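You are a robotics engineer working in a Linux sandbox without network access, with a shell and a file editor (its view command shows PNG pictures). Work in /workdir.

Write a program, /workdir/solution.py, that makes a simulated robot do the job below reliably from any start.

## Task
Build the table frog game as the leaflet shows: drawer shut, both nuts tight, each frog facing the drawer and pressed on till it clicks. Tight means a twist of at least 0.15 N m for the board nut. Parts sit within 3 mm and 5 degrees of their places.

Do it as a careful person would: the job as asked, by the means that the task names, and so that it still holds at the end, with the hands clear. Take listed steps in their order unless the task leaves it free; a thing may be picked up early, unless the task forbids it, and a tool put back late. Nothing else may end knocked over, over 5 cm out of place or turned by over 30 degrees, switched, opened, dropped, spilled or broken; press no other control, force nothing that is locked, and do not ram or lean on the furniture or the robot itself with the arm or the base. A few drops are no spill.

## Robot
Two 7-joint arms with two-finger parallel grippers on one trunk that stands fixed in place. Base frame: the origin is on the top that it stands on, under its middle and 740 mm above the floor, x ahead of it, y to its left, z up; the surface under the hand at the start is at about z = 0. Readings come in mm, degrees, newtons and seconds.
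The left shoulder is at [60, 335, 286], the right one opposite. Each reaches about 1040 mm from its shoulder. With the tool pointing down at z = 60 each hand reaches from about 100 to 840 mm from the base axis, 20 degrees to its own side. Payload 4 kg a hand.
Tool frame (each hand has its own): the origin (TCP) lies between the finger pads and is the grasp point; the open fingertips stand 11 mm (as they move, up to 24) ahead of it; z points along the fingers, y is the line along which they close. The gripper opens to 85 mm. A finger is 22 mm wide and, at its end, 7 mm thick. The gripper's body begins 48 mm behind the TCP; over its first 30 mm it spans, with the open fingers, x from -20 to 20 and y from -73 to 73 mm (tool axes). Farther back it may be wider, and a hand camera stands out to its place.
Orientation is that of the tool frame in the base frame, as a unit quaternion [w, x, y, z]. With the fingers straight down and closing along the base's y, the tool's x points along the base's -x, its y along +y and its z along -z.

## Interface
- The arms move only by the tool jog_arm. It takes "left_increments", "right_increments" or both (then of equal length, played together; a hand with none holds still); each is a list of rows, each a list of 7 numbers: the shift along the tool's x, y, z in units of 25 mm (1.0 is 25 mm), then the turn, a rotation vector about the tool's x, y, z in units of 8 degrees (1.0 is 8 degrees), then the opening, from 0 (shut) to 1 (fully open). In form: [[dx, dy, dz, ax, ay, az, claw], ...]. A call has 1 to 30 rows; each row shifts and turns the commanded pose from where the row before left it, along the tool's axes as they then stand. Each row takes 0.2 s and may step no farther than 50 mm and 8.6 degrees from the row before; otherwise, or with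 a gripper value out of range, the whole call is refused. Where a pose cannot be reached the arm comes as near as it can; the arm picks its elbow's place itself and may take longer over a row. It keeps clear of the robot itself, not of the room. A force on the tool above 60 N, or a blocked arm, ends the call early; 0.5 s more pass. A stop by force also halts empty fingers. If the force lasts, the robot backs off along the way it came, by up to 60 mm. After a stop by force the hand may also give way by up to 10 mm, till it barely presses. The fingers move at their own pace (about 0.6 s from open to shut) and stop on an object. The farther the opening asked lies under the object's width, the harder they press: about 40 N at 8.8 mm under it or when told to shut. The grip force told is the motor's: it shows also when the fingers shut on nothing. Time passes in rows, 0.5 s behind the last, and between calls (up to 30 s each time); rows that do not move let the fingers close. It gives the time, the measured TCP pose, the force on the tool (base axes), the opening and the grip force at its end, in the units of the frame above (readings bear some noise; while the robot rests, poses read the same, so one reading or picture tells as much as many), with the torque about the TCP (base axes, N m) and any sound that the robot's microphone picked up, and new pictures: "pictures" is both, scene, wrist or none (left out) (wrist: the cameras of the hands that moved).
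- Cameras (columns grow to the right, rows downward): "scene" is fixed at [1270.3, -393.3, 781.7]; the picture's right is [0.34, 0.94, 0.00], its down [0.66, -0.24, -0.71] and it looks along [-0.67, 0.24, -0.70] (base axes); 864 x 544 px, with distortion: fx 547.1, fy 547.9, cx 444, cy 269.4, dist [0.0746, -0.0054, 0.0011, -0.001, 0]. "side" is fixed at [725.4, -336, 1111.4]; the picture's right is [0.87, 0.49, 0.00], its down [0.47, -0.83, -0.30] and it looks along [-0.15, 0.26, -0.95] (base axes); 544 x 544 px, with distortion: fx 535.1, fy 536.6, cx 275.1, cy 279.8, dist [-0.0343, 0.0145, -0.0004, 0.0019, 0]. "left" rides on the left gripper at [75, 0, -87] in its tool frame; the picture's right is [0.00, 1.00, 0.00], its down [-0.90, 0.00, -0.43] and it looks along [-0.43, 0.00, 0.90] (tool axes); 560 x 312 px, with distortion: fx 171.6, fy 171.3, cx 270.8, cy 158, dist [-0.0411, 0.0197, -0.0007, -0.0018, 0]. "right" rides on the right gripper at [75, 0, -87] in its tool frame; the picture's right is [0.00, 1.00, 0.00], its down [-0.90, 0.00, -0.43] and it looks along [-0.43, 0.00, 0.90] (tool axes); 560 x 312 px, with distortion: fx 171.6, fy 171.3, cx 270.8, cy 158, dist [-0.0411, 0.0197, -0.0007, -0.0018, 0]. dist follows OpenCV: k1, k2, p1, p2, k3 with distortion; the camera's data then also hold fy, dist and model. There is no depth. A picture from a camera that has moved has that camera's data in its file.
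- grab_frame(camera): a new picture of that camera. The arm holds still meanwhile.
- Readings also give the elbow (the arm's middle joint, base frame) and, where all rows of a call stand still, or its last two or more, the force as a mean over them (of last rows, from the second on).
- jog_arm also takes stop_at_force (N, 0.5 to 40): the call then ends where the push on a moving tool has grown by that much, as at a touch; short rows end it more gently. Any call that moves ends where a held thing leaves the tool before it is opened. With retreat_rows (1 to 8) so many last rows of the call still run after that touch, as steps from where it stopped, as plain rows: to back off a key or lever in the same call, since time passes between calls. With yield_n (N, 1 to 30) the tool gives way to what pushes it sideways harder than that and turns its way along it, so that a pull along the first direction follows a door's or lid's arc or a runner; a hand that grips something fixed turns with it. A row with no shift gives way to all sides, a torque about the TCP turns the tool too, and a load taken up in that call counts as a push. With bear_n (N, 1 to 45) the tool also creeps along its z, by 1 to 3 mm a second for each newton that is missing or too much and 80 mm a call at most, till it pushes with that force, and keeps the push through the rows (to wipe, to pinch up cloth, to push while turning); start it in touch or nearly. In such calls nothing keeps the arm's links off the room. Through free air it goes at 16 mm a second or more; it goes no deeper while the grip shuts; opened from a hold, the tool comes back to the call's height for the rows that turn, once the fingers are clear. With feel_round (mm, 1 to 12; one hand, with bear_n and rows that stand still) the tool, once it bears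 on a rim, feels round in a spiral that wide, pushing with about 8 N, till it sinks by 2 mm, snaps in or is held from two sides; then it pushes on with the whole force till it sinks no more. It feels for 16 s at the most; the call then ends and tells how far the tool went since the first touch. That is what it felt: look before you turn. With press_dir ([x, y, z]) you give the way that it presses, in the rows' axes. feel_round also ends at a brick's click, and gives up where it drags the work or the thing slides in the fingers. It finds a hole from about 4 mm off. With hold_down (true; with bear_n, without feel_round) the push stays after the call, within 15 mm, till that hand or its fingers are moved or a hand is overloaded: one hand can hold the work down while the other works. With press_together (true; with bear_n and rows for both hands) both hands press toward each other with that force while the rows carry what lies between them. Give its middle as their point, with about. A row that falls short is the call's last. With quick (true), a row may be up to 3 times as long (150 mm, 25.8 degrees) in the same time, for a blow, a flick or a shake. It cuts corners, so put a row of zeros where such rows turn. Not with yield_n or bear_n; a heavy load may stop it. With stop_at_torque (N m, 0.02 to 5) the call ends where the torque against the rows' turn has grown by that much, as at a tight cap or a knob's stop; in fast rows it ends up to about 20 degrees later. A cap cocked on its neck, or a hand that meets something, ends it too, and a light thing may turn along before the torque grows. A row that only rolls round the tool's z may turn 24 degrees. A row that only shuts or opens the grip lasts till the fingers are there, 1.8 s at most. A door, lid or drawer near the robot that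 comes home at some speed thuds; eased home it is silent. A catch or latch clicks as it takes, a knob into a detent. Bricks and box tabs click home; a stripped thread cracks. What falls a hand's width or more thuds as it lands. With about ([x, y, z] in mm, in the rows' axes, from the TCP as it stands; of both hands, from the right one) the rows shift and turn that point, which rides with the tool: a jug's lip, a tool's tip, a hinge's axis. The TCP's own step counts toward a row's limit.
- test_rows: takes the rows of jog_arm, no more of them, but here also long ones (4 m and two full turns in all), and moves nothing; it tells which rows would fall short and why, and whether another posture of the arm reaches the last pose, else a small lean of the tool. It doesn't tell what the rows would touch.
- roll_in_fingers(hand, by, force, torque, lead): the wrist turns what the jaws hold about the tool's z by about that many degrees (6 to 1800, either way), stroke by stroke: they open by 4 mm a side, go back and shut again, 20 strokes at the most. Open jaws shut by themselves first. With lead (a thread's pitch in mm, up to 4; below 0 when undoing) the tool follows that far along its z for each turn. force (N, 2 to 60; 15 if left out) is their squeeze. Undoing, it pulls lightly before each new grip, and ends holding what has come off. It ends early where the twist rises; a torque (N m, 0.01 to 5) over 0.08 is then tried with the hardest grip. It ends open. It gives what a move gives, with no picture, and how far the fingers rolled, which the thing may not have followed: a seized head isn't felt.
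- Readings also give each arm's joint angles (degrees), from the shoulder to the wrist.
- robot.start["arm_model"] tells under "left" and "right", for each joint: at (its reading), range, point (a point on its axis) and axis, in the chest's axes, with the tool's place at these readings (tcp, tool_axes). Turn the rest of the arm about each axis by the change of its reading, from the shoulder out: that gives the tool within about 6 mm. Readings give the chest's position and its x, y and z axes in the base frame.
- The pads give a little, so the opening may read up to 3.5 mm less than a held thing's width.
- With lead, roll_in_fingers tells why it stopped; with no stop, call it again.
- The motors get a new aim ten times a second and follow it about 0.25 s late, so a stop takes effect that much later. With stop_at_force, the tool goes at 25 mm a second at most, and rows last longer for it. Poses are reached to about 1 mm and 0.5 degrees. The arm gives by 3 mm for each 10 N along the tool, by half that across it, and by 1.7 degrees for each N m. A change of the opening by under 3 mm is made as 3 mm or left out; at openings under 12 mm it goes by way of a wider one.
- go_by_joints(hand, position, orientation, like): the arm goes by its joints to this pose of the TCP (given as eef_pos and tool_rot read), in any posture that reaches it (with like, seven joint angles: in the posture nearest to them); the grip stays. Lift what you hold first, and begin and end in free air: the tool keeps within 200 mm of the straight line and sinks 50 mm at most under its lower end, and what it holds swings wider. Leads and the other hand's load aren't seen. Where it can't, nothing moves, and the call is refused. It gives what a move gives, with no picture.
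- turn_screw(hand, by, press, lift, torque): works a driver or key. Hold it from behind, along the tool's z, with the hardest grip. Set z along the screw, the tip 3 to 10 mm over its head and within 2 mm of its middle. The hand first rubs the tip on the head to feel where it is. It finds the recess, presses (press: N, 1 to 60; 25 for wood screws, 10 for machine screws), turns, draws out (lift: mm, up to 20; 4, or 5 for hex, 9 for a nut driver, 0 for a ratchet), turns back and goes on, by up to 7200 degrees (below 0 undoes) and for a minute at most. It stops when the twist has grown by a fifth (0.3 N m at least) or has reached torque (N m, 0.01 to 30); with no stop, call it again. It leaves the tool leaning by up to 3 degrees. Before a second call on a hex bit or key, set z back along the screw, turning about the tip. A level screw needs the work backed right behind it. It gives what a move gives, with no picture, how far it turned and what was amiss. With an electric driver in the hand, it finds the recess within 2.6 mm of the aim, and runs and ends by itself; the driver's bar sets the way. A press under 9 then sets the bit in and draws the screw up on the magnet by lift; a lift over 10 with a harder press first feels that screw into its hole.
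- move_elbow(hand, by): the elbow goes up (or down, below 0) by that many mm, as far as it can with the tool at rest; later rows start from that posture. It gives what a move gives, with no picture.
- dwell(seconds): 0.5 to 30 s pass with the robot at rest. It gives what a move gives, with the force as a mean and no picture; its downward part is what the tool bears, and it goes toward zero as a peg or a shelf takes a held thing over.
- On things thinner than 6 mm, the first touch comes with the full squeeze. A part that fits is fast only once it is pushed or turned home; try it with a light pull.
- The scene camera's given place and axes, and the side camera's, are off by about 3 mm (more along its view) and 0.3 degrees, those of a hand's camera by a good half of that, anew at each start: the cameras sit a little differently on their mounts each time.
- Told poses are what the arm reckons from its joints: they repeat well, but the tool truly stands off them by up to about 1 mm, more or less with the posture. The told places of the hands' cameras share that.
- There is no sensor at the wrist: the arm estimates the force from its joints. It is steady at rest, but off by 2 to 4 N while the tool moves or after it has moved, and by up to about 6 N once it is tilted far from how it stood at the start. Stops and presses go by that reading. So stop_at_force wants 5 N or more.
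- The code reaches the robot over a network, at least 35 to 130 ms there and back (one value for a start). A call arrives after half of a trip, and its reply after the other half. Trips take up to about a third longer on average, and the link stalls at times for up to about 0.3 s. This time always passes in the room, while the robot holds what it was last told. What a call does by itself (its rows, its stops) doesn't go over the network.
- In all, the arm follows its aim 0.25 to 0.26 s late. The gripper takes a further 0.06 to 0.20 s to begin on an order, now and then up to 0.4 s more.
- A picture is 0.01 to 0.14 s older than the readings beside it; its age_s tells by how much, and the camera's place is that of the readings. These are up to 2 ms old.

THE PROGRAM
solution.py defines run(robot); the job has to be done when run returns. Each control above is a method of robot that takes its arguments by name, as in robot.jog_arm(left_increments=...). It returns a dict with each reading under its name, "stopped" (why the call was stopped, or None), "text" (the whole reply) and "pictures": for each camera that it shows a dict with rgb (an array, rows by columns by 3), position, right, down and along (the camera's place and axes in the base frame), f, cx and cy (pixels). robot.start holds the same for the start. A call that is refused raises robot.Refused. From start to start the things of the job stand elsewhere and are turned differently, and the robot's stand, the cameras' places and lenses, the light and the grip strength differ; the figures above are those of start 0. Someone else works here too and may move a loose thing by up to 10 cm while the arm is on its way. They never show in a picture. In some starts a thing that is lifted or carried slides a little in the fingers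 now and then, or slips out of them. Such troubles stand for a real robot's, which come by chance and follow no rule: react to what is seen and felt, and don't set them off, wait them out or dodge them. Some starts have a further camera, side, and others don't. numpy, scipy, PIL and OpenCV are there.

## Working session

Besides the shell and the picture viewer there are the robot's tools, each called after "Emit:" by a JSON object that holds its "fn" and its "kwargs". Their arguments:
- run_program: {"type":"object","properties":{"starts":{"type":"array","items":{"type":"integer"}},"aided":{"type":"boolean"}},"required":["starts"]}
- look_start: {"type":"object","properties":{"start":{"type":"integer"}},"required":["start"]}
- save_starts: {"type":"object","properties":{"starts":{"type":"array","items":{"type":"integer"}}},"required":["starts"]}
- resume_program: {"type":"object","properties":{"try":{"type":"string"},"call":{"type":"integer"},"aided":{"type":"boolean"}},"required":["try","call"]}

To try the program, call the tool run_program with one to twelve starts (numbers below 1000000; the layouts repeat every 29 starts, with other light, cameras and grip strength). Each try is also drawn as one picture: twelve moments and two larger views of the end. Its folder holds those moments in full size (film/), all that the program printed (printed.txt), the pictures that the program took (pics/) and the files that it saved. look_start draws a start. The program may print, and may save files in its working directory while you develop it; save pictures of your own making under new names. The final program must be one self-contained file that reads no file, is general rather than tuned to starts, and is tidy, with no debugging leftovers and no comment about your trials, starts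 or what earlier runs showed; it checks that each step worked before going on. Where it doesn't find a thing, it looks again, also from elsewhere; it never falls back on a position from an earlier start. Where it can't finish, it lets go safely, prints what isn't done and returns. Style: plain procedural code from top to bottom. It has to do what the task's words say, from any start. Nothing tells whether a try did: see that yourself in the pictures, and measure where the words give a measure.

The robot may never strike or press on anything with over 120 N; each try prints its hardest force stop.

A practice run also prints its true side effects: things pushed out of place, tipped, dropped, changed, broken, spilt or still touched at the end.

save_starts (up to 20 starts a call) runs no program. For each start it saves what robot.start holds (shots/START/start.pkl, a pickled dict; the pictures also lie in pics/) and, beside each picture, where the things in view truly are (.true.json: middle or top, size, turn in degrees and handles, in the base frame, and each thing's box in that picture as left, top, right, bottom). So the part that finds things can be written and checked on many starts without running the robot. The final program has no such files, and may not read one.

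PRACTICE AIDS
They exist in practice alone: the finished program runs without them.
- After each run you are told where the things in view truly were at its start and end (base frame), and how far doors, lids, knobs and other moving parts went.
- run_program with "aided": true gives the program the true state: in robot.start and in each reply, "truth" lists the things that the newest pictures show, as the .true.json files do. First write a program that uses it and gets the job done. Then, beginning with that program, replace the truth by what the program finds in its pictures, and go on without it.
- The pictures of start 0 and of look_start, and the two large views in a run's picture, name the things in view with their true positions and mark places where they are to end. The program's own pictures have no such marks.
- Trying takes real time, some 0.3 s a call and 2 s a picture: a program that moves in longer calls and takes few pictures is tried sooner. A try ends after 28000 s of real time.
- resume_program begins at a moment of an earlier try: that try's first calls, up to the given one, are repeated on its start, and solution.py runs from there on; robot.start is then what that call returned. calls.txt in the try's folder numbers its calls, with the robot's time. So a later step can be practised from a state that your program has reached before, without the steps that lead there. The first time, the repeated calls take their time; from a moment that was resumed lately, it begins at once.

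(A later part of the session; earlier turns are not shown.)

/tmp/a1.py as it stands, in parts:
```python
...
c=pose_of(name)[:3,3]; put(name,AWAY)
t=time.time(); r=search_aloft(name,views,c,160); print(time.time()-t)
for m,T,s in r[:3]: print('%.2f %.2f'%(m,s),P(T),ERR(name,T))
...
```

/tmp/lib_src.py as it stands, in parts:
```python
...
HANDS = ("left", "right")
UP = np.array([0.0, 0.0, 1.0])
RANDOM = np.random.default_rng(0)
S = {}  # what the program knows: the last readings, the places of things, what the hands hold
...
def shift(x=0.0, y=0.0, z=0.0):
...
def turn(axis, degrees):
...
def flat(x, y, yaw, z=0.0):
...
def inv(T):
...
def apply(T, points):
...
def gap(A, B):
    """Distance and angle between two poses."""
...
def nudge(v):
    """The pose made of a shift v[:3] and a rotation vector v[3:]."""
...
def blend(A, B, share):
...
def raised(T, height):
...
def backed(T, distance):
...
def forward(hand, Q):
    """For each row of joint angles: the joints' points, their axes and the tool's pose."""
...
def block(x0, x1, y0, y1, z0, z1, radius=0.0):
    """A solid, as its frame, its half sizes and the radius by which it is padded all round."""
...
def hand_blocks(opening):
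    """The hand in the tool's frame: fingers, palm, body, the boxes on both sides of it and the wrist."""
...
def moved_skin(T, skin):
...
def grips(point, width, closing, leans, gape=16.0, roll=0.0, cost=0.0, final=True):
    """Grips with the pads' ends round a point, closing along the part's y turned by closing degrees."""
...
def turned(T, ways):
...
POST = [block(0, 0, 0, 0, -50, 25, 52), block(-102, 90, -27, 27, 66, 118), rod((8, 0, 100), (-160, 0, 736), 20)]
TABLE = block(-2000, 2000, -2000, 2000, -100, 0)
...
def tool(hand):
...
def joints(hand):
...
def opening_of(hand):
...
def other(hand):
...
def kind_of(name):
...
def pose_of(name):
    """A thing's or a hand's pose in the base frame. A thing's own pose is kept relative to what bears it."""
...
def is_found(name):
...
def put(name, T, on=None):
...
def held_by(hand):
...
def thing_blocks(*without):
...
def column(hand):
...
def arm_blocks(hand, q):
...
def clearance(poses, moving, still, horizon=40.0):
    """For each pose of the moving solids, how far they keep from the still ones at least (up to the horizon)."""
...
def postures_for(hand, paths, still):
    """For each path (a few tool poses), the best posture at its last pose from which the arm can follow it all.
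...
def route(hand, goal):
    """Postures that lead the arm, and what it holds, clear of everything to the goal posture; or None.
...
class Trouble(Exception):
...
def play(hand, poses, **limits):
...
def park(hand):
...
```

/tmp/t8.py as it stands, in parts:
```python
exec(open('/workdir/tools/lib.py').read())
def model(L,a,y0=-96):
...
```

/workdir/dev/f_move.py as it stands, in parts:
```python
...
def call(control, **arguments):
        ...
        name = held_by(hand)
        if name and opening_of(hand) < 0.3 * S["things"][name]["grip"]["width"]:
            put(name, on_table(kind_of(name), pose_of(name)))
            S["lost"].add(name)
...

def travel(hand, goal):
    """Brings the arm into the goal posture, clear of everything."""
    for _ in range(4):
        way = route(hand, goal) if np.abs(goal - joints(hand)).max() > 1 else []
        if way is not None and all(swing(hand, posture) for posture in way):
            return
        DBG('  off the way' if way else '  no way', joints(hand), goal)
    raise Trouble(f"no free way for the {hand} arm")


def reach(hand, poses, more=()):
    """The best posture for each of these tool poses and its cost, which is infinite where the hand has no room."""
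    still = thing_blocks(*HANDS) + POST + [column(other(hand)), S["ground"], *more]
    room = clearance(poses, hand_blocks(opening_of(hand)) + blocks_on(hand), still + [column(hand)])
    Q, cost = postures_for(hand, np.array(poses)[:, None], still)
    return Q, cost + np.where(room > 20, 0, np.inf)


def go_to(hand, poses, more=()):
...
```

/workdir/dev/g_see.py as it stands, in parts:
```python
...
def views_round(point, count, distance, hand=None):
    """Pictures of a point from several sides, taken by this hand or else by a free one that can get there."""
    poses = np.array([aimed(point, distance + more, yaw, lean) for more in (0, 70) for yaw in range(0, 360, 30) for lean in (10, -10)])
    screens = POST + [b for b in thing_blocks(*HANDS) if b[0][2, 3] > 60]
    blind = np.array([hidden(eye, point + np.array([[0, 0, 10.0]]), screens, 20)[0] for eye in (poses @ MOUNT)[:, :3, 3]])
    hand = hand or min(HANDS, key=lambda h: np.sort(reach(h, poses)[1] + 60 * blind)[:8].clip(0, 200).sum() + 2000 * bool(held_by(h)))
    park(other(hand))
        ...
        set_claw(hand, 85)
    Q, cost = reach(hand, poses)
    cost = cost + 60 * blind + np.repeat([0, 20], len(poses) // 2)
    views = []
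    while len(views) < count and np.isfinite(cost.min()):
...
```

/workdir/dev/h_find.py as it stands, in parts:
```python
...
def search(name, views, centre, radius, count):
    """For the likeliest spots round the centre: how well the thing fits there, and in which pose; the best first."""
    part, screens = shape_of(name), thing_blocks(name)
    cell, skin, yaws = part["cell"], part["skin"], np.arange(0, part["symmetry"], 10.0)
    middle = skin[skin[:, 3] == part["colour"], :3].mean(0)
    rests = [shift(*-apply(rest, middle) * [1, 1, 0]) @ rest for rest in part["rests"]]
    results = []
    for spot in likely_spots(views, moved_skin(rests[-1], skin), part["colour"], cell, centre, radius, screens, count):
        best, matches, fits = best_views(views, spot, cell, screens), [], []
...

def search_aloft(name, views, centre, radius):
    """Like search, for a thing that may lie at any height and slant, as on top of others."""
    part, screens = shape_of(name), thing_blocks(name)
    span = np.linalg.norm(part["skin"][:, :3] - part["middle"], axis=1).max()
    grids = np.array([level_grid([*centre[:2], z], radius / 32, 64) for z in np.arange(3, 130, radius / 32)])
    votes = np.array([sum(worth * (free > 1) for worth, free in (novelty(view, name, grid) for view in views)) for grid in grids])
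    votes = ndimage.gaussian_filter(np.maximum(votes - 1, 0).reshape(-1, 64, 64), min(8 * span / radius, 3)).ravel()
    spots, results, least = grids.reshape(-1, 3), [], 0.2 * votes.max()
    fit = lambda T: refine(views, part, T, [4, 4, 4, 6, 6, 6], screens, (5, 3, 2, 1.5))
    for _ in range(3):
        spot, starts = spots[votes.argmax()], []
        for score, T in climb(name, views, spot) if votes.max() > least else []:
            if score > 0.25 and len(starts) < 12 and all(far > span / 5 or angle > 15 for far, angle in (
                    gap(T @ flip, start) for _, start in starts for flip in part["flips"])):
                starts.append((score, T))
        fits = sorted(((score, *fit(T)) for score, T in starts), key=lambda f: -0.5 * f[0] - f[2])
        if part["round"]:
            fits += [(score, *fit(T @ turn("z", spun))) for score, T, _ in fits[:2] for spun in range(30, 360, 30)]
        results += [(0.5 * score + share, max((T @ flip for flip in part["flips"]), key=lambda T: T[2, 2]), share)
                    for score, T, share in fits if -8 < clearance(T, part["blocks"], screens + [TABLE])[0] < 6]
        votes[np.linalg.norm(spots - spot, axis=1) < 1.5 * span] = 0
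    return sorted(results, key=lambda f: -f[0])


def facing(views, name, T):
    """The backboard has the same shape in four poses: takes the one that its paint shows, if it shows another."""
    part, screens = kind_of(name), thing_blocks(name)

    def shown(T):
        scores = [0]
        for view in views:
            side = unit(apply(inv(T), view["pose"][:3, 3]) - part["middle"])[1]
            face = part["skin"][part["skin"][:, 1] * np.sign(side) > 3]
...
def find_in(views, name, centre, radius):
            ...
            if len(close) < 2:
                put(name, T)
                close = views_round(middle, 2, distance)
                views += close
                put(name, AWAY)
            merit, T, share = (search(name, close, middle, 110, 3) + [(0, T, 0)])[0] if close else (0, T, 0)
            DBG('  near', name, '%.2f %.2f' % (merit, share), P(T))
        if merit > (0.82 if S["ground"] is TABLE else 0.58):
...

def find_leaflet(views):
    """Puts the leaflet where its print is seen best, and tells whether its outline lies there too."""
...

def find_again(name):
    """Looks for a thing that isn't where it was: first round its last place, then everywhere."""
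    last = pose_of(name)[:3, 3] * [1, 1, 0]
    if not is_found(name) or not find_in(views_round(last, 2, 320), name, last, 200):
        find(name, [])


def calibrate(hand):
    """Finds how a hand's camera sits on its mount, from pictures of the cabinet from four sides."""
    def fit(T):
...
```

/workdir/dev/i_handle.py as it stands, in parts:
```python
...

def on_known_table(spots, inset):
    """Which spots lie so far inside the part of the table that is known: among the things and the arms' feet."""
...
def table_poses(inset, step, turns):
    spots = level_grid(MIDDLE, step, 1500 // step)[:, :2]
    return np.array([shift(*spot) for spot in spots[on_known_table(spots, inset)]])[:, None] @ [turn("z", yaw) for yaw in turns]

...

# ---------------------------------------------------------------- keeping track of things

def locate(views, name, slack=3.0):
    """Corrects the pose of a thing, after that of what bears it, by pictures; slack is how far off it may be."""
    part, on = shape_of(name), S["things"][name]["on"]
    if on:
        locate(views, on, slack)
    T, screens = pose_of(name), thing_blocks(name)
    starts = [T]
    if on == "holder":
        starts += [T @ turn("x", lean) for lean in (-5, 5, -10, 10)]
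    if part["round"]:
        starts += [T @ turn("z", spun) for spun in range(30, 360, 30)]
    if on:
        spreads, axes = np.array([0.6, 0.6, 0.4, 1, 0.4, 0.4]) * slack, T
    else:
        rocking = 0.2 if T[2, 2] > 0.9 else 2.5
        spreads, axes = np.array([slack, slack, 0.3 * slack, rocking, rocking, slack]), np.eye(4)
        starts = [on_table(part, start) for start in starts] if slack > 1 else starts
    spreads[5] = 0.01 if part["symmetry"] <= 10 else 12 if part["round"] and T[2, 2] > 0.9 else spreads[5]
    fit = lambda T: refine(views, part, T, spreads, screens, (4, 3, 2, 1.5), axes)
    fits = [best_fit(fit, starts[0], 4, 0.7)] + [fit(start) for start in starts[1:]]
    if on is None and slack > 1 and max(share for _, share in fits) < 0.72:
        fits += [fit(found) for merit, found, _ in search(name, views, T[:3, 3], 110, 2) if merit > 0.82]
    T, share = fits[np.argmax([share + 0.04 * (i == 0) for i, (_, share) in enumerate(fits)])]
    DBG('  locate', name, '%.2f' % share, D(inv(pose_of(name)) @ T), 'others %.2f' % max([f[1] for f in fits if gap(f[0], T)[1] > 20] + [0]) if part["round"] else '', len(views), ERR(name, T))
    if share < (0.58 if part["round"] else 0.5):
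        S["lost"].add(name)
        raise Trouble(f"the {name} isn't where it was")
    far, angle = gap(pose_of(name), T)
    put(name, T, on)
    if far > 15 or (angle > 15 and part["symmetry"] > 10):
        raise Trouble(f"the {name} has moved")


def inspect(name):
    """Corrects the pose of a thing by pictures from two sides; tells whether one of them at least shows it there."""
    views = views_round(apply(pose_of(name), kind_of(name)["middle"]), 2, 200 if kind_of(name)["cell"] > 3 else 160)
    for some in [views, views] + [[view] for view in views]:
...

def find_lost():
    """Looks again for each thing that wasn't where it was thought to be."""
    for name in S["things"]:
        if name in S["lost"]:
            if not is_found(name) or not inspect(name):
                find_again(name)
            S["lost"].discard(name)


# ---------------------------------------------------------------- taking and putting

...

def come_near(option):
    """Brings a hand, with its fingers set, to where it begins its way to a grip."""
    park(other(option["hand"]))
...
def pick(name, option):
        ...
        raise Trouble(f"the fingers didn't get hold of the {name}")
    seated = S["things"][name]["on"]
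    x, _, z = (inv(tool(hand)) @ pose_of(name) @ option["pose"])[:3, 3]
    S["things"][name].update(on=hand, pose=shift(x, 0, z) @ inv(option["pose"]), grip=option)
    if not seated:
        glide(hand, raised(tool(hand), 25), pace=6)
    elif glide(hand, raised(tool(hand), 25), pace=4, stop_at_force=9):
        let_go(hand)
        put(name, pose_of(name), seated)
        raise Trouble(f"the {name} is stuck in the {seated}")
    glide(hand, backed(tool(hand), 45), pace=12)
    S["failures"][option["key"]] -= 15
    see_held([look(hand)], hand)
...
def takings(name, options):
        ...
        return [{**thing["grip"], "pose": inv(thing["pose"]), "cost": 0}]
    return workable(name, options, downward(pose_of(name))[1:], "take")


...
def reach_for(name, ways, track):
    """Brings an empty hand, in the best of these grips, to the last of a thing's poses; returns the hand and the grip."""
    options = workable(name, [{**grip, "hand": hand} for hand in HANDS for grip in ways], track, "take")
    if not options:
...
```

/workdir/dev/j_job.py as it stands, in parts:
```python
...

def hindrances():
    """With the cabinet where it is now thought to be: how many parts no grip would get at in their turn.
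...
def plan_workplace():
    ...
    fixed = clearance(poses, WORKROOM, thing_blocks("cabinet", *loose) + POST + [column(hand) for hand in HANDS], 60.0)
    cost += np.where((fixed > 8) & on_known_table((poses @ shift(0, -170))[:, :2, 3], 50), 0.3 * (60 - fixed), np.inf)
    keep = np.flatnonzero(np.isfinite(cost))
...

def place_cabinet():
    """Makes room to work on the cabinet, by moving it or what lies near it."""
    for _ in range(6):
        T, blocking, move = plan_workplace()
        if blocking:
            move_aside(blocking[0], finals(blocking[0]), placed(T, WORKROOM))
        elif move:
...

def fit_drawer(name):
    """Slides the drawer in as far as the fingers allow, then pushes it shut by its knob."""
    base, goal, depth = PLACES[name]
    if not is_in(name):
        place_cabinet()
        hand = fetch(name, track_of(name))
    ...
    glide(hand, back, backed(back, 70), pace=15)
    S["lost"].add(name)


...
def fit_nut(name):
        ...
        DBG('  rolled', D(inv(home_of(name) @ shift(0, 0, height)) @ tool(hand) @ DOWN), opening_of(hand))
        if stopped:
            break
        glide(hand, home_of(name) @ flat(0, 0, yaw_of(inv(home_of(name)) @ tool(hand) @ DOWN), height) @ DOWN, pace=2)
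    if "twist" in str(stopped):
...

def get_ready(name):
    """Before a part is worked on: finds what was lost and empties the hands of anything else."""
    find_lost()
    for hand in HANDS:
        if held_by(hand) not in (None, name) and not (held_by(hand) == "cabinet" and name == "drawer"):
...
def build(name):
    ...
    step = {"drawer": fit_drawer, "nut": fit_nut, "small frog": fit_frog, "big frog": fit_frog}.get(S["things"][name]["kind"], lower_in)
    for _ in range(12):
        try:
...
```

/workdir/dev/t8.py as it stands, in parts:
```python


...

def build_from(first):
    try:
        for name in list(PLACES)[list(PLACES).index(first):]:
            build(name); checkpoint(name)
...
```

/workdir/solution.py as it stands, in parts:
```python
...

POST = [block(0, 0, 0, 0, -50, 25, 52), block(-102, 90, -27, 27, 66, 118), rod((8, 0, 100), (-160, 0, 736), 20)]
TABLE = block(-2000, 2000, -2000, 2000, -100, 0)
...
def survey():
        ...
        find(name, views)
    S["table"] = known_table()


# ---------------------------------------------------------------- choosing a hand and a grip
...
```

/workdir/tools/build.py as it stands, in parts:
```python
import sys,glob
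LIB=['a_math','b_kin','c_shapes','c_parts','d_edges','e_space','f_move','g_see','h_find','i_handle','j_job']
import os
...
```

View /workdir/v/m.png

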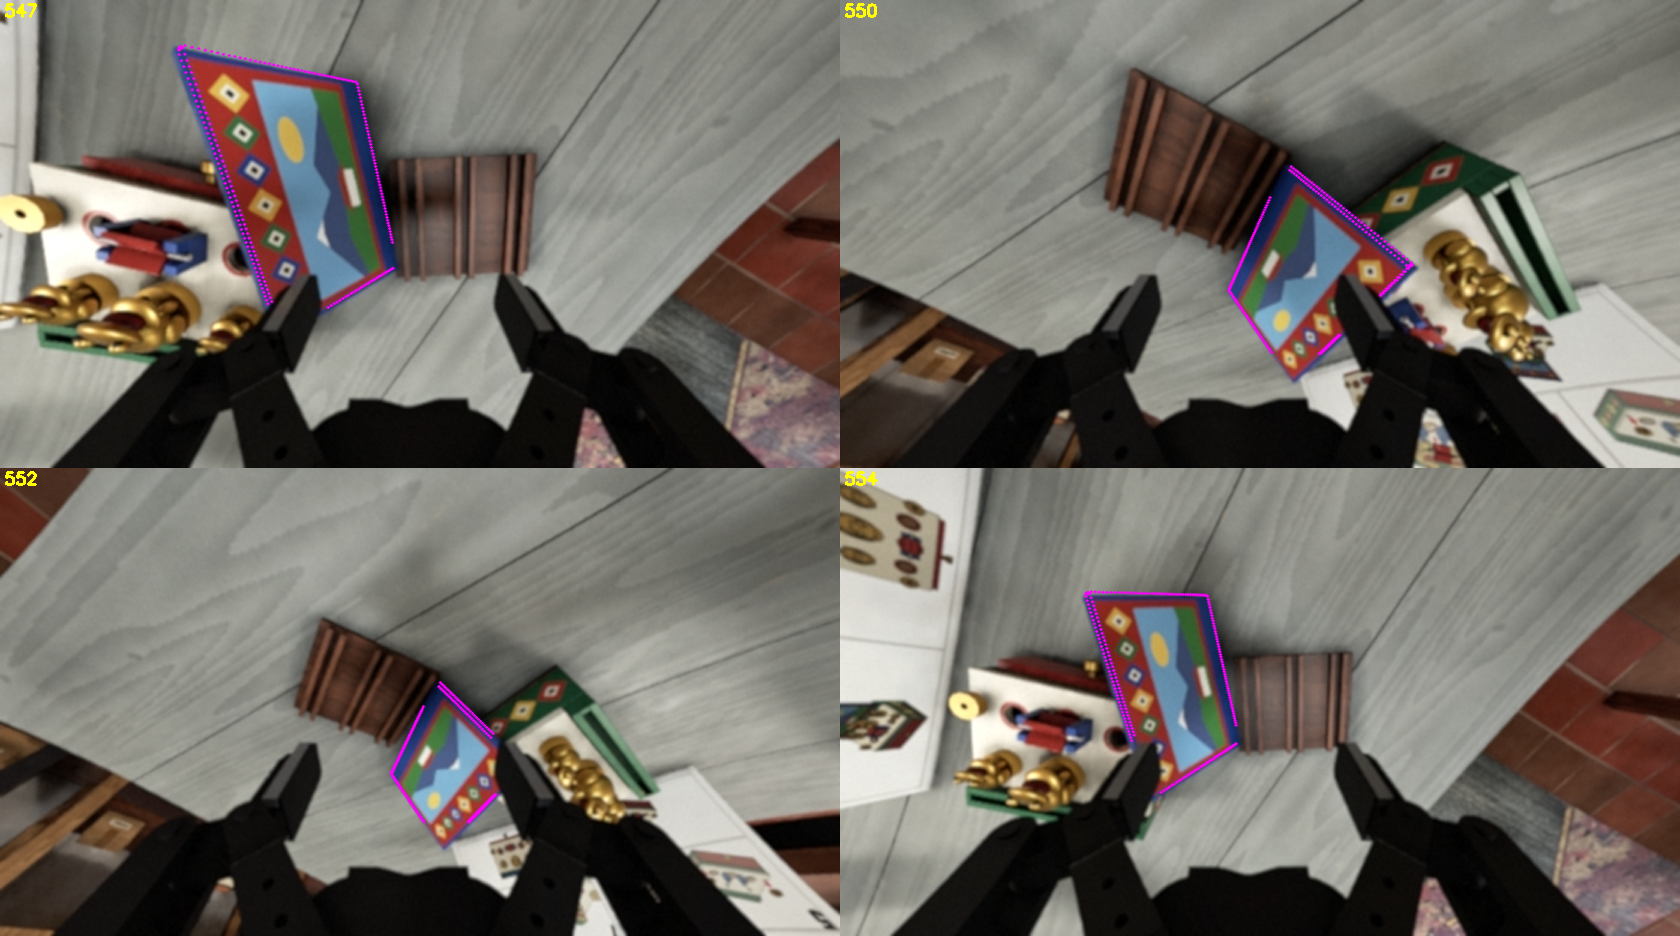

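```bash
cd /workdir && cat > /tmp/e4.py <<'EOF'
exec(open('/workdir/tools/ed.py').read())
redef('h_find','search_aloft','''
def search_aloft(name, views, centre, radius):
    """Like search, for a thing that may lie at any height and slant, as on top of others."""
    part, screens = shape_of(name), thing_blocks(name)
    span = np.linalg.norm(part["skin"][:, :3] - part["middle"], axis=1).max()
    grids = np.array([level_grid([*centre[:2], z], radius / 32, 64) for z in np.arange(3, 140, radius / 32)])
    votes = np.array([sum(worth * (free > 1) for worth, free in (novelty(view, name, grid) for view in views)) for grid in grids])
    votes = ndimage.gaussian_filter(np.maximum(votes - 1, 0).reshape(-1, 64, 64), 8 * span / radius, mode="constant").ravel()
    spots, results, least = grids.reshape(-1, 3), [], 0.2 * votes.max()

    def fit(score, T):
        T, share = refine(views, part, T, [4, 4, 4, 6, 6, 6], screens, (5, 3, 2, 1.5))
        borne = -8 < clearance(T, part["blocks"], screens + [TABLE])[0] < 6
        return (0.5 * score + share) * borne, T, share, score

    while votes.max() > least and len(results) < 3:
        spot, starts = spots[votes.argmax()], []
        votes[np.linalg.norm(spots - spot, axis=1) < 1.5 * span] = 0
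        for score, T in climb(name, views, spot):
            if len(starts) < 12 and all(far > span / 8 or angle > 15 for far, angle in (
                    gap(T @ flip, start) for _, start in starts for flip in part["flips"])):
                starts.append((score, T))
        fits = sorted((fit(*start) for start in starts), key=lambda f: -f[0])
        if part["round"]:
            fits += [fit(score, T @ turn("z", spun)) for _, T, _, score in fits[:2] for spun in range(30, 360, 30)]
        for _ in range(16):
            _, T, _, score = max(fits, key=lambda f: f[0])
            fits.append(fit(score, T @ shift(*part["middle"]) @ nudge(RANDOM.normal(0, 2.5, 6)) @ shift(*-part["middle"])))
        merit, T, share, _ = max(fits, key=lambda f: f[0])
        results.append((merit, max((T @ flip for flip in part["flips"]), key=lambda T: T[2, 2]), share))
    return sorted(results, key=lambda f: -f[0])
''')
sub('h_find','def find_leaflet','''def find_near(name, centre):
    """Looks closely for a thing round this spot, on the table and on top of other things."""
    def best(views, centre, radius):
        found = [(merit + 0.08, T, share) for merit, T, share in search(name, views, centre, radius, 3)]
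        found = sorted(found + search_aloft(name, views, centre, radius), key=lambda f: -f[0])
        DBG('  best', name, [('%.2f %.2f' % (m, s), P(T)) for m, T, s in found[:3]], ERR(name, found[0][1]) if found else '')
        return found

    part = kind_of(name)
    put(name, AWAY)
    wide = views_round(np.array([*centre[:2], 40]), 3, 290)
    for merit, T, _ in best(wide, centre, 170)[:2]:
        if merit > 0.55:
            middle = apply(T, part["middle"])
            put(name, T)
            close = views_round(middle, 3, 160 + 14 * part["cell"])
            put(name, AWAY)
            for merit, T, _ in best(close, middle, 50 + 12 * part["cell"])[:1]:
                if merit > 0.92:
                    put(name, facing(wide + close, name, T))
                    return True
    return False


def find_leaflet''')
redef('h_find','find_again','''
def find_again(name):
    """Looks for a thing that isn't where it was: round its last place, on the things that could bear it, then everywhere."""
    last = apply(pose_of(name), kind_of(name)["middle"])
    spots = [last] * is_found(name) + [pose_of(bearer)[:3, 3] for bearer in ("cabinet", "holder") if bearer != name]
    if not find_near(name, spots[0]):
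        if not find_in(overview(), name, MIDDLE, 750) and not any(find_near(name, spot) for spot in spots):
            find(name, [])
''')
sub('h_find','            put(name, T)\n            return True\n    return False\n\n\ndef find_near','            put(name, facing(views, name, T))\n            return True\n    return False\n\n\ndef find_near')
sub('h_find','merit, T, share = (search(name, close, middle, 110, 3) + [(0, T, 0)])[0] if close else (0, T, 0)','merit, T, share = (search(name, close, middle, 110, 3) + [(0, T, 0)])[0]')
sub('h_find','''    results = []
    for spot in likely_spots(views, moved_skin(rests[-1], skin), part["colour"], cell, centre, radius, screens, count):''','''    results = []
    for spot in likely_spots(views, moved_skin(rests[-1], skin), part["colour"], cell, centre, radius, screens, count) if views else []:''')
sub('h_find','''    part, screens = shape_of(name), thing_blocks(name)
    span =''','''    if len(views) < 2:
        return []
    part, screens = shape_of(name), thing_blocks(name)
    span =''')
# ---- moving
sub('f_move','''        if name and opening_of(hand) < 0.3 * S["things"][name]["grip"]["width"]:
            put(name, on_table(kind_of(name), pose_of(name)))''','''        if name and (opening_of(hand) < 0.3 * S["things"][name]["grip"]["width"] or f"{hand} hand): the held thing left" in str(S["now"]["stopped"])):
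            put(name, pose_of(name))''')
redef('f_move','travel','''
def travel(hand, goal):
    """Brings the arm into the goal posture, clear of everything; where it takes another posture, it plans anew."""
    def arrived():
        now, wanted = forward(hand, [joints(hand), goal])[::2][0]
        return np.linalg.norm(now - wanted, axis=1).max() < 40 and np.abs(joints(hand) - goal).max() < 45 and at_pose()

    def at_pose():
        return np.all(np.less(gap(*forward(hand, [joints(hand), goal])[2]), (4, 2)))

    for _ in range(4):
        if not arrived():
            way = route(hand, goal)
            if not (way and all(swing(hand, posture) for posture in way)):
                DBG('  off the way' if way else '  no way', joints(hand), goal)
    if not at_pose():
        raise Trouble(f"no free way for the {hand} arm")
''')
sub('f_move','''    if stopped:
        raise Trouble(stopped)
    return np.abs''','''    if stopped and "held thing left" not in stopped:
        raise Trouble(stopped)
    return not stopped and np.abs''')
sub('g_see','''    poses = np.array([aimed(point, distance + more, yaw, lean) for more in (0, 70) for yaw in range(0, 360, 30) for lean in (10, -10)])''',
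'''    rings = ((0, 10, 0), (0, -10, 0), (70, 10, 20), (70, -10, 20), (40, 40, 70), (90, 65, 90))  # farther by, lean, cost
    poses = np.array([aimed(point, distance + more, yaw, lean) for more, lean, _ in rings for yaw in range(0, 360, 30)])''')
sub('g_see','np.repeat([0, 20], len(poses) // 2)','np.repeat([extra for _, _, extra in rings], 12)')
sub('g_see','np.sort(reach(h, poses)[1] + 60 * blind)[:8].clip(0, 200).sum()','np.sort(reach(h, poses)[1] + cost)[:8].clip(0, 250).sum()')
sub('g_see','''    hand = hand or min''','''    cost = 60 * blind + np.repeat([extra for _, _, extra in rings], 12)
    hand = hand or min''')
sub('g_see','''    Q, cost = reach(hand, poses)
    cost = cost + 60 * blind + np.repeat([extra for _, _, extra in rings], 12)
    views = []''','''    Q, effort = reach(hand, poses)
    cost, views = cost + effort, []''')
# ---- handling
sub('i_handle','# ---------------------------------------------------------------- keeping track of things','''def plan_handover(name, taking, wanted):
    """A grip, and the other hand's grip that takes the thing over from it in the air, each with its posture there."""
    pairs = [(first, then) for first in taking[:30] for then in wanted if first["hand"] != then["hand"] and np.all(clearance(
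        [inv(first["pose"]) @ backed(then["pose"], back) for back in (0, 25, 70)], hand_blocks(then["gape"]), hand_blocks(first["gape"])) > 5)]
    poses = np.array([nudge([*RANDOM.normal([430, 0, 330], [70, 110, 40]), *vector]) @ shift(*-kind_of(name)["middle"])
                      for vector in Rotation.from_quat(RANDOM.normal(size=(500, 4))).as_rotvec(degrees=True)])
    still, plans = thing_blocks(name) + POST + [TABLE], []
    for pair in sorted(pairs, key=lambda pair: pair[0]["cost"] + pair[1]["cost"] + RANDOM.uniform(0, 10))[:8]:
        fit = poses[np.all([(poses @ o["pose"])[:, 2, 2] < 0 for o in pair], 0)][:60]
        fit = fit[np.all([clearance(fit @ o["pose"], hand_blocks(85), still) > 30 for o in pair], 0)]
        if len(fit):
            (A, a), (B, b) = (postures_for(o["hand"], [[backed(T @ o["pose"], back) for back in backs] for T in fit], still)
                              for o, backs in zip(pair, ((70, 35, 0), (0, 35, 70))))
            for i in np.argsort(a + b)[:6]:
                giver, taker = arm_blocks(pair[0]["hand"], A[i]), arm_blocks(pair[1]["hand"], B[i])
                if min(clearance(np.eye(4), giver[:2], taker, 90.0)[0], clearance(np.eye(4), taker[:2], giver, 90.0)[0]) > 80:
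                    plans.append((a[i] + b[i] + pair[0]["cost"] + pair[1]["cost"], {**pair[0], "put": A[i]}, {**pair[1], "take": B[i]}))
    return min(plans + [(np.inf, None, None)], key=lambda plan: plan[0])


# ---------------------------------------------------------------- keeping track of things''')
redef('i_handle','locate','''
def locate(views, name, slack=3.0):
    """Corrects the pose of a thing, after that of what bears it, by pictures; slack is how far off it may be."""
    part, on = shape_of(name), S["things"][name]["on"]
    if on in S["things"]:
        locate(views, on, slack)
    T, screens = pose_of(name), thing_blocks(name)
    starts = [T]
    if on == "holder":
        starts += [T @ shift(along) @ turn("x", lean) for along in (0, -8, 8) for lean in (0, -5, 5, -10, 10)][1:]
    if part["round"]:
        starts += [T @ turn("z", spun) for spun in range(30, 360, 30)]
    if on in S["things"]:
        spreads, axes = np.array([0.6, 0.6, 0.4, 1, 0.4, 0.4]) * slack, T
    elif on or settled(part, T) is T:
        spreads, axes = np.full(6, 0.7 * slack), T
    else:
        rocking = 2.5 if part["round"] and T[2, 2] < 0.9 else 0.2
        spreads, axes = np.array([slack, slack, 0.3 * slack, rocking, rocking, slack]), np.eye(4)
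        starts = [on_table(part, start) for start in starts] if slack > 1 else starts
    spreads[5] = 0.01 if part["symmetry"] <= 10 else 12 if part["round"] and T[2, 2] > 0.9 else spreads[5]
    fit = lambda T: refine(views, part, T, spreads, screens, (4, 3, 2, 1.5), axes)
    fits = [best_fit(fit, starts[0], 4, 0.7)] + [fit(start) for start in starts[1:]]
    if on is None and slack > 1 and max(share for _, share in fits) < 0.72:
        fits += [fit(found) for merit, found, _ in search(name, views, T[:3, 3], 110, 2) if merit > 0.82]
    T, share = fits[np.argmax([share + 0.04 * (i == 0) for i, (_, share) in enumerate(fits)])]
    DBG('  locate', name, '%.2f' % share, D(inv(pose_of(name)) @ T), 'others %.2f' % max([f[1] for f in fits if gap(f[0], T)[1] > 20] + [0]) if part["round"] else '', len(views), ERR(name, T))
    if share < (0.58 if part["round"] else 0.5):
        S["lost"].add(name)
        raise Trouble(f"the {name} isn't where it was")
    T = facing(views, name, T)
    far, angle = gap(pose_of(name), T)
    put(name, T, on)
    if far > 15 or (angle > 15 and part["symmetry"] > 10):
        raise Trouble(f"the {name} has moved")
''')
redef('i_handle','find_lost','''
def find_lost():
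    """Looks again for each thing that wasn't where it was thought to be; one that was dropped may lie anyhow."""
    for name, thing in S["things"].items():
        if name in S["lost"] and thing["on"] not in HANDS:
            if thing.pop("dropped", False) or not is_found(name) or not inspect(name):
                find_again(name)
                note_place(name)
        S["lost"].discard(name)
''')
sub('f_move','''            S["lost"].add(name)
            raise Trouble(f"the {name} slipped''','''            S["things"][name]["dropped"] = True
            S["lost"].add(name)
            raise Trouble(f"the {name} slipped''')
redef('i_handle','come_near','''
def come_near(option, name=None):
    """Brings a hand, with its fingers set, to where it begins its way to a grip."""
    if not name or held_by(other(option["hand"])) != name:
        park(other(option["hand"]))
    set_claw(option["hand"], option["gape"])
    travel(option["hand"], option["take"])
''')
sub('i_handle','    come_near(option)\n    locate([look(hand)], name)','    come_near(option, name)\n    locate([look(hand)], name)')
sub('i_handle','''    if not seated:
        glide(hand, raised(tool(hand), 25), pace=6)
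    elif glide(hand, raised(tool(hand), 25), pace=4, stop_at_force=9):
        let_go(hand)
        put(name, pose_of(name), seated)
        raise Trouble(f"the {name} is stuck in the {seated}")
    glide(hand, backed(tool(hand), 45), pace=12)
''','''    if bearer in HANDS:
        set_claw(bearer, gape)
        glide(bearer, backed(tool(bearer), 70), pace=12)
    elif not bearer and len(lifted) == 2:
        glide(hand, raised(tool(hand), 25), pace=6)
    elif glide(hand, raised(tool(hand), lifted[0][2, 3] - lifted[-1][2, 3]), pace=4, stop_at_force=9 if bearer else 18):
        let_go(hand)
        put(name, pose_of(name), bearer)
        S["lost"].add(name)
        raise Trouble(f"the {name} is stuck")
    if bearer not in HANDS and len(lifted) == 2:
        glide(hand, backed(tool(hand), 45), pace=12)
''')
sub('i_handle','''    seated = S["things"][name]["on"]
''','''    bearer, gape, lifted = S["things"][name]["on"], S["things"][name].get("grip", option)["gape"], way_out(name)
''')
sub('i_handle','''    return workable(name, options, downward(pose_of(name))[1:], "take")
''','''    return workable(name, options, way_out(name), "take")
''')
sub('i_handle','def on_known_table','''def way_out(name):
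    """The poses, from the top down, through which a thing is lifted: higher if it lies on other things."""
    T = pose_of(name)
    resting = T if S["things"][name]["on"] else settled(kind_of(name), T)
    return downward(resting)[bool(S["things"][name]["on"]) or resting is not T:]


def on_known_table''')
redef('i_handle','move_aside','''
def drag(name):
    """Presses shut fingers on a thing that no grip gets at, and draws it to where there is more room."""
    T, part = pose_of(name), kind_of(name)
    skin, middle = apply(T, part["skin"][:, :3]), apply(T, part["middle"])
    top = max(skin, key=lambda point: point[2] - 2 * np.linalg.norm((point - middle)[:2]))
    still = thing_blocks(name, *HANDS) + POST + [column(hand) for hand in HANDS]
    moves = np.array([turn("z", yaw) @ shift(far) @ turn("z", -yaw) for far in (30, 60, 100) for yaw in range(0, 360, 15)])
    paths = np.array([clearance([raised(shift(*share * move[:3, 3]) @ T, 2) for share in np.linspace(0, 1, 9)], part["blocks"], still) for move in moves])
    room = clearance(moves, [block(*np.stack([skin.min(0) + 5 * UP, skin.max(0) + 100 * UP], 1).ravel())], still, 60.0)
    ends = (middle + moves[:, :3, 3])[:, :2]
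    cost = awkwardness(ends) - room + 0.15 * np.linalg.norm(moves[:, :3, 3], axis=1) + RANDOM.uniform(0, 12, len(moves))
    cost += 15 * np.maximum(0, np.minimum(paths[:, 0], 1) - paths.min(1)) + 0.5 * off_known_table(ends)
    touches = [grip for closing in range(0, 180, 30) for z, leans in ((10, (0,)), (13, (-15, 15, -30, 30, -50, 50)))
               for grip in turned(inv(T), grips(top + z * UP, 0, closing, leans, 0))]
    for move in moves[np.argsort(cost)[:20]]:
        track = [move @ T, shift(*move[:3, 3] / 2) @ T, raised(T, 8)]
        if workable(name, [{**grip, "hand": hand} for hand in HANDS for grip in touches], track, "take"):
            hand, _ = reach_for(name, touches, track)
            glide(hand, raised(tool(hand), -20), pace=3, stop_at_force=6)
            DBG('drag', name, move[:3, 3], P(T), P(tool(hand)), S["now"][hand + "_ft_force"])
            bear(hand, -UP, 7, 2 + int(np.linalg.norm(move[:3, 3]) / 5), move)
            DBG('  dragged', P(tool(hand)), S["now"][hand + "_ft_force"])
            glide(hand, raised(tool(hand), 10), backed(raised(tool(hand), 10), 60), pace=10)
            put(name, move @ T)
            S["things"][name]["dropped"] = True
            S["lost"].add(name)
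            raise Trouble(f"the {name} had to be drawn into the open")
    raise Trouble(f"no hand gets at the {name}")


def move_aside(name, wanted, reserved=()):
    """Moves a thing toward where one of the wanted grips gets at it: to a free spot, into the other hand or into the open."""
    empty_hands(name)
    taking = [option for option in takings(name, options_for(name)) if S["failures"].get(option["key"], 0) < 30 or S["things"][name]["on"] in HANDS]
    _, option, T = plan_stopover(name, taking, wanted, reserved) if name != "backboard" else (0, None, None)
    if option:
        DBG('stopover', name, P(T))
        carry(name, option)
        return set_down(option["hand"], T)
    for later in (wanted, options_for(name)):
        _, option, then = plan_handover(name, taking, later)
        if option:
            DBG('handover', name, option["key"], then["key"])
            carry(name, option)
            see_held([look(option["hand"])], option["hand"])
            return pick(name, then)
    if S["things"][name]["on"] in HANDS:
        raise Trouble(f"there is no way to take the {name} anew")
    return drag(name)


def empty_hands(but=None):
    for hand in HANDS:
        if held_by(hand) not in (None, but):
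            move_aside(held_by(hand), finals(held_by(hand)))
''')
redef('i_handle','on_known_table','''
def off_known_table(spots, inset=0):
    """How far spots are from lying so far inside the part of the table that is known: among the things and the arms' feet."""
    return np.array([max(0, inset - cv2.pointPolygonTest(S["table"], spot.tolist(), True)) for spot in spots])
''')
sub('i_handle','spots[on_known_table(spots, inset)]','spots[off_known_table(spots, inset) == 0]')
sub('j_job','on_known_table((poses @ shift(0, -170))[:, :2, 3], 50)','(off_known_table((poses @ shift(0, -170))[:, :2, 3], 50) == 0)')
redef('f_move','bear','''
def bear(hand, way, force, rows=2, move=np.eye(4), **limits):
    """Lets the tool creep along a way (base frame) until it pushes with this force, and keep it through a move."""
    poses = [blend(tool(hand), move @ tool(hand), (i + 1) / rows) for i in range(rows)]
    return play(hand, poses, bear_n=force, press_dir=(way @ tool(hand)[:3, :3]).tolist(), **limits)
''')
sub('i_handle','''    for _ in range(4):
        ending =''','''    empty_hands(name)
    for _ in range(4):
        ending =''')
redef('i_handle','insert','''
def insert(hand, base, goal, depth):
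    """Lowers the held thing, by depth, into its goal in the base's frame; where it catches, it feels for the opening.

    A thing that is wedged is left as it is."""
    name = held_by(hand)

    def left():
        return (inv(pose_of(base) @ goal) @ pose_of(name))[2, 3]

    def lower(far):
        stopped = glide(hand, shift(*-pose_of(base)[:3, 2] * far) @ tool(hand), pace=4, stop_at_force=7)
        DBG('  slid', D(inv(pose_of(base) @ goal) @ pose_of(name)), S["now"][hand + "_ft_force"])
        return stopped

    for feel in (2, 3, 4):
        aim(hand, base, raised(goal, depth + 4))
        lower(left() + 1)
        if left() > max(depth - 4, depth / 2):
            bear(hand, -UP, 9, feel_round=feel)
            DBG('  felt', D(inv(pose_of(base) @ goal) @ pose_of(name)), S["now"][hand + "_ft_force"])
        if 2 < left() < depth - 2:
            lower(left() + 1)
        see_held(pictures_of_work(hand, 1), hand)
        DBG('  inserted', D(inv(pose_of(base) @ goal) @ pose_of(name)), S["now"][hand + "_ft_force"])
        if left() < 2 + 0.06 * depth or (lower(left() - depth - 8) and left() < depth - 2):
            return
    raise Trouble(f"the {name} doesn't go into the {base}")
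''')
# ---- job
sub('j_job','def fit_drawer(name):','''def slide_in(hand, name):
    """Leads the held drawer in, one corner first: that nudges the cabinet into line if it is a little off."""
    base, goal, _ = PLACES[name]

    def at(out, aside=0.0, askew=0.0):
        return goal @ flat(80 + aside, 76 - out, askew, 2) @ shift(-80, -76)

    aim(hand, base, raised(at(140), 13))
    aim(hand, base, at(133, -3, 5))
    for stage in ([at(118, -3, 5), at(118, 1.2, 5), at(116, 0.8), at(100, 0.3)], [at(36)]):
        glide(hand, *[holding(name, pose_of(base) @ T) for T in stage], pace=3, stop_at_force=12)
        look_at_work(hand, base, 3)
        DBG('  slid', D(inv(pose_of(base) @ stage[-1]) @ pose_of(name)), S["now"][hand + "_ft_force"])
    if gap(pose_of(name), pose_of(base) @ at(36))[0] > 25:
        glide(hand, holding(name, pose_of(base) @ at(140)), pace=4, stop_at_force=12)
        raise Trouble(f"the {name} doesn't go into the {base}")


def fit_drawer(name):''')
sub('j_job','''        place_cabinet()
        hand = fetch(name, track_of(name))
        aim(hand, base, shift(0, -140, 15) @ goal)
        insert(hand, base, shift(0, -36, 2) @ goal, depth - 36, np.array([0.0, 1.0, 0.0]))
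        leave(hand, home_of(name) @ shift(0, -35))
''','''        if S["things"][name]["on"] not in HANDS or not workable(name, takings(name, []), track_of(name), "put"):
            place_cabinet()
        hand = fetch(name, track_of(name))
        slide_in(hand, name)
        leave(hand, home_of(name) @ shift(0, (inv(home_of(name)) @ pose_of(name))[1, 3]))
''')
sub('j_job','''    base, goal, depth = PLACES[name]
    if not is_in(name):
        if S''','''    base = PLACES[name][0]
    if not is_in(name):
        if S''')
sub('j_job','''    for _ in range(6):
        T, blocking, move = plan_workplace()''','''    empty_hands("cabinet")
    for _ in range(6):
        T, blocking, move = plan_workplace()''')
sub('j_job','def hindrances():','''def note_place(name):
    """Notes it if a part that was looked for anew lies in its place, or on the last of its way there."""
    if name in PLACES:
        base, goal, depth = PLACES[name]
        for flip in kind_of(name)["flips"][:1 if name == "backboard" else None]:
            off = inv(home_of(name)) @ pose_of(name) @ flip
            way = -1 if name == "drawer" else 2
            way = np.array([0.0, -1.0, 0.0]) if name == "drawer" else UP
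            out = apply(off, kind_of(name)["middle"]) - kind_of(name)["middle"]
            turned_right = off[0, 0] > 0.98 or name.startswith(("nut", "small frog", "big frog"))
            if turned_right and (off[2, 2] > 0.98 or name == "wheel") and np.linalg.norm(np.cross(out, way)) < 4 and out @ way < depth + 1:
                return put(name, pose_of(name) @ flip, base)
    return None


def hindrances():''')
sub('j_job','            way = -1 if name == "drawer" else 2\n','')
redef('j_job','get_ready','')
sub('j_job','            get_ready(name)\n','            find_lost()\n')
sub('i_handle','''    options = workable(name, [{**grip, "hand": hand} for hand in HANDS for grip in ways], track, "take")''','''    empty_hands()
    options = workable(name, [{**grip, "hand": hand} for hand in HANDS for grip in ways], track, "take")''')
sub('j_job','for _ in range(12):','for _ in range(20):')
EOF
python3 /tmp/e4.py && python3 /tmp/a1.py 23_5 "backboard" 547 550 552 554 | tail -4;  python3 /tmp/a1.py 23_2 "divider 1" 195 197 | tail -4; python3 /tmp/a1.py 23_6 "backboard" 546 549 | tail -4; python3 /tmp/a1.py 23_8 "small frog 1" 74 78 | tail -4
```

```text
5.974734306335449
1.13 0.81 [673.5 -98.7 6.0 | yaw -138.2 tilt 38.3] 
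3.3936052322387695
1.45 1.00 [370.8 -8.9 15.7 | yaw 91.0 tilt 8.8] ERR! -2.8 -1.5 -1.0 y1.0 t8.8
3.3487086296081543
1.26 0.97 [209.1 -67.4 10.9 | yaw -164.7 tilt 9.0] ERR 0.5 -1.1 0.1 y0.3 t0.0
4.6736297607421875
1.14 0.76 [491.6 -75.7 16.7 | yaw 63.7 tilt 78.0] ERR 0.0 0.0 -1.5 y-5.3 t0.0
```

```bash
cd /workdir && ls shots | wc -l; python3 - <<'EOF'
import json,glob,collections,pickle
c=collections.Counter()
K={'frog game cabinet','lane drawer','lane divider','painted backboard','hole board','mill wheel','board nut','big brass frog','small brass frog','leaflet','board holder'}
for f in glob.glob('/workdir/shots/*/pics/*.true.json'):
    for t in json.load(open(f))['things']:
        if t['name'] not in K: c[(f.split('/')[3],t['name'],tuple(t['centre']))]+=1
print(c)
for f in glob.glob('/workdir/runs/*/truth_end.pkl'):
    for t in pickle.load(open(f,'rb')):
        if t['name'] not in K: print(f,t)
EOF
ls runs/023_start6 | grep -v "^v0"; tail -5 runs/023_start6/printed.txt | cut -c1-200
```

```text
29
Counter()
/workdir/runs/021_start2/truth_end.pkl {'name': 'toy street bench', 'centre': [-400.0, -65.0, 15.0], 'size': [44.0, 20.0, 29.0], 'yaw': 0.0, 'tilt': 0, 'foot_top_z': [0.0, 29.0]}
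/workdir/runs/021_start2/truth_end.pkl {'name': 'tiled roof', 'centre': [-490.0, 50.0, 31.0], 'size': [156.0, 120.0, 61.0], 'yaw': 0.0, 'tilt': 0, 'foot_top_z': [0.0, 61.0]}
/workdir/runs/021_start7/truth_end.pkl {'name': 'toy street bench', 'centre': [-450.0, -65.0, 15.0], 'size': [44.0, 20.0, 29.0], 'yaw': 0.0, 'tilt': 0, 'foot_top_z': [0.0, 29.0]}
/workdir/runs/021_start7/truth_end.pkl {'name': 'tiled roof', 'centre': [-540.0, 50.0, 31.0], 'size': [156.0, 120.0, 61.0], 'yaw': 0.0, 'tilt': 0, 'foot_top_z': [0.0, 61.0]}
calls.txt
ck_big_frog.pkl
ck_board.pkl
ck_divider_1.pkl
ck_divider_2.pkl
ck_drawer.pkl
ck_nut_1.pkl
ck_nut_2.pkl
ck_small_frog_1.pkl
ck_small_frog_2.pkl
ck_survey.pkl
ck_wheel.pkl
film
film.png
log.txt
pics
printed.txt
solution.py
truth_end.pkl
small frog 2: the small frog 2 isn't where it was
big frog: the big frog isn't where it was
backboard: the backboard isn't where it was
backboard: the backboard isn't where it was
GAVE UP the backboard isn't to be seen
```

```bash
cd /workdir && cat > dev/k_run.py <<'EOF'


def check():
    """Looks at the game from all sides; each part that shows and isn't seen in its place is to be looked for."""
    views = views_round(apply(pose_of("cabinet"), (0, 0, 70)), 4, 240)
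    for name in ("drawer", "small frog 1", "small frog 2", "big frog", "wheel", "backboard"):
        try:
            locate(views, name)
        except Trouble:
            pass
        DBG('  check', name, D(inv(home_of(name)) @ pose_of(name)))
        if not is_done(name):
            S["lost"].add(name)
    return not S["lost"]


def clear_hands():
    """Puts down what the hands still hold, as gently as can be, and takes them away."""
    for hand in HANDS:
        name = held_by(hand)
        try:
            _, option, T = plan_stopover(name, takings(name, []), options_for(name), ()) if name else (0, None, None)
            if option:
                carry(name, option)
                set_down(hand, T)
        except Trouble as trouble:
            print(trouble)
        try:
            if held_by(hand):
                glide(hand, raised(tool(hand), -tool(hand)[2, 3]), pace=5, stop_at_force=7)
                let_go(hand)
            park(hand)
        except Trouble as trouble:
            print(trouble)


def persist(step, tries):
    """Repeats a step, after looking for what was lost, until it tells that it is done."""
    for _ in range(tries):
        try:
            find_lost()
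            if step():
                return True
        except Trouble as trouble:
            print(f"{trouble}"[:50])
            DBG('TROUBLE', trouble)
    return False


def build():
    """Puts in, in the leaflet's order, each part that isn't in its place yet; then checks the whole."""
    for name in PLACES:
        step = {"drawer": fit_drawer, "nut": fit_nut, "small frog": fit_frog, "big frog": fit_frog}.get(S["things"][name]["kind"], lower_in)
        if not persist(lambda: is_done(name) or step(name), 20):
            raise Stuck(f"the {name} doesn't get into its place")
        checkpoint(name)
    return check()


def run(robot):
    dev_begin(robot)
    try:
        if not persist(survey, 3):
            raise Stuck("the parts aren't to be seen clearly")
        checkpoint('survey')
        if not persist(build, 3):
            raise Stuck("not all parts stay in their places")
        print("The game is built.")
    except Stuck as reason:
        print(f"Not finished: {reason}. Not in place: {', '.join(name for name in PLACES if not is_done(name))}.")
    finally:
        clear_hands()
        true_report()
EOF
cat > dev/x_drop.py <<'EOF'


DROP = {'rng': None, 'at': None}
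DROP_CHANCE = eval(open('/workdir/dev/drop.cfg').read()) if False else CHANCES
_pick, _play, _swing = pick, play, swing
def pick(name, option):
    if DROP['rng'] is None: DROP['rng'] = np.random.default_rng(int(abs(S['robot'].start['left_eef_pos'][2]) * 10) + SEED)
    rng = DROP['rng']; kind = S['things'][name]['kind']
    DROP['at'] = None
    if rng.random() < DROP_CHANCE.get(kind, 0) and DROP.get(name, 0) < 1 and S['things'][name]['on'] not in HANDS:
        DROP['at'] = 0 if rng.random() < 0.35 else int(rng.integers(1, 9)); DROP['name'] = name
    _pick(name, option)
def drop_now(hand):
    name = held_by(hand); DROP['at'] = None; DROP[name] = 1
    DBG('DROPPING', name, P(pose_of(name)))
    w = S['things'][name]['grip']['width']
    S['robot'].jog_arm(**{hand + '_increments': [[0, 0, 0, 0, 0, 0, min(1, (w + 8) / 85)]] * 4})
    S['claw'][hand] = 0
    _play(hand, [tool(hand)])
    put(name, pose_of(name)); S['things'][name]['dropped'] = True; S['lost'].add(name)
    raise Trouble('dropped, still between the fingers')
def due(hand):
    if DROP['at'] is None or held_by(hand) != DROP['name']: return False
    DROP['at'] -= 1
    return DROP['at'] < 0
def play(hand, poses, **limits):
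    if len(poses) > 2 and due(hand):
        _play(hand, poses[:int(DROP['rng'].integers(len(poses) // 2, len(poses) + 1))], **limits); drop_now(hand)
    return _play(hand, poses, **limits)
def swing(hand, goal, depth=0):
    r = _swing(hand, goal, depth)
    if depth == 0 and due(hand): drop_now(hand)
    return r
EOF
sed -i "s/^DROP_CHANCE = .*/DROP_CHANCE = CHANCES/" dev/x_drop.py
cat > dev/c1.py <<'EOF'

SEED = 1
CHANCES = {'cabinet': 0.3, 'drawer': 0.3, 'divider': 0.7, 'board': 0.4, 'nut': 0.3, 'small frog': 0.15, 'big frog': 0.15, 'wheel': 0.3, 'backboard': 0.8}
EOF
python3 - <<'EOF'
exec(open('/workdir/tools/ed.py').read())
redef('j_job','build','')
sub('h_find','    S["table"] = known_table()\n','    S["table"] = known_table()\n    return True\n')
sub('e_space','rod((8, 0, 100), (-160, 0, 736), 20)]','rod((8, 0, 100), (-160, 0, 736), 20),\n        block(-2000, -250, -2000, 2000, -100, 300)]  # the robot\'s post, and the room behind it, where no camera looks')
s=open('/workdir/dev/t8.py').read(); open('/workdir/dev/x_dbg.py','a').write(s[:s.index('\n\ndef build_from')])
s=open('/workdir/tools/build.py').read().replace("'j_job']","'j_job','k_run']"); open('/workdir/tools/build.py','w').write(s)
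EOF
tail -c 300 dev/j_job.py; python3 tools/build.py x_dbg c1 x_drop && python3 -m pyflakes solution.py 2>&1 | head; cat > /tmp/a5.py <<'EOF'
exec(open('/workdir/tools/lib.py').read())
import time
v=restore('23_0',175); name='divider 1'
views=[V('23_0','v%04d'%c) for c in (173,175)]; c=pose_of(name)[:3,3]; put(name,AWAY)
T=search_aloft(name,views,c,160)[0][1]; put(name,T); print(P(T))
t=time.time(); tk=takings(name,options_for(name)); print(len(tk),[(o['key'],round(o['cost'])) for o in tk[:5]],time.time()-t)
ending=workable(name,finals(name),track_of(name),'put'); print(len(ending))
put(name,flat(560,-250,30)@kind_of(name)['rests'][1]); tk=takings(name,options_for(name)); print(len(tk))
t=time.time(); print(plan_stopover(name,tk,ending,())[0],time.time()-t)
t=time.time(); c,a,b=plan_handover(name,tk,ending); print(c,a['key'],b['key'],a['put'],b['take'],time.time()-t)
name='backboard'; put(name,flat(560,-250,30)@shift(0,0,3)@turn('x',50)); tk=takings(name,options_for(name)); print(len(tk),[(o['key'],round(o['cost']),o['final']) for o in tk[:5]])
tk=[o for o in tk if not o['final']]; ending=workable(name,finals(name),track_of(name),'put')
t=time.time(); c,a,b=plan_handover(name,tk,ending); print(c,a['key'],b['key'],a['put'],b['take'],time.time()-t)
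EOF
python3 /tmp/a5.py
```

```text
claw(hand, kind_of(name)["presses"][0]["gape"])
        glide(hand, backed(tool(hand), 70), pace=15)
    if S["clicks"]:
        S["fast"].add(name)
    S["lost"].add(name)


def is_done(name):
    return sits(name) and (name in S["fast"] or not name.startswith(("nut", "small frog", "big frog")))


python3.13: No module named pyflakes
[670.3 47.0 11.1 | yaw -22.5 tilt 58.0]
0 [] 0.152876615524292
50
30
inf 0.10801529884338379
36.494231561720305 ('divider 1', 'right', 33) ('divider 1', 'left', 12) [  7.58  32.9  -26.85  87.31 -49.2   77.87  28.6 ] [ 29.31 -19.76   2.14 104.95  -6.62  67.79 115.2 ] 1.402494192123413
19 [(('backboard', 'right', 2), 27, True), (('backboard', 'right', 1), 27, True), (('backboard', 'right', 65), 37, False), (('backboard', 'right', 71), 37, False), (('backboard', 'right', 59), 37, False)]
57.90800499938564 ('backboard', 'right', 61) ('backboard', 'left', 3) [ 61.43  16.86   0.09  71.87   7.76  86.68 -68.28] [ 91.34  -7.82  -5.07 110.38  38.82  80.99  83.26] 1.122920036315918
```

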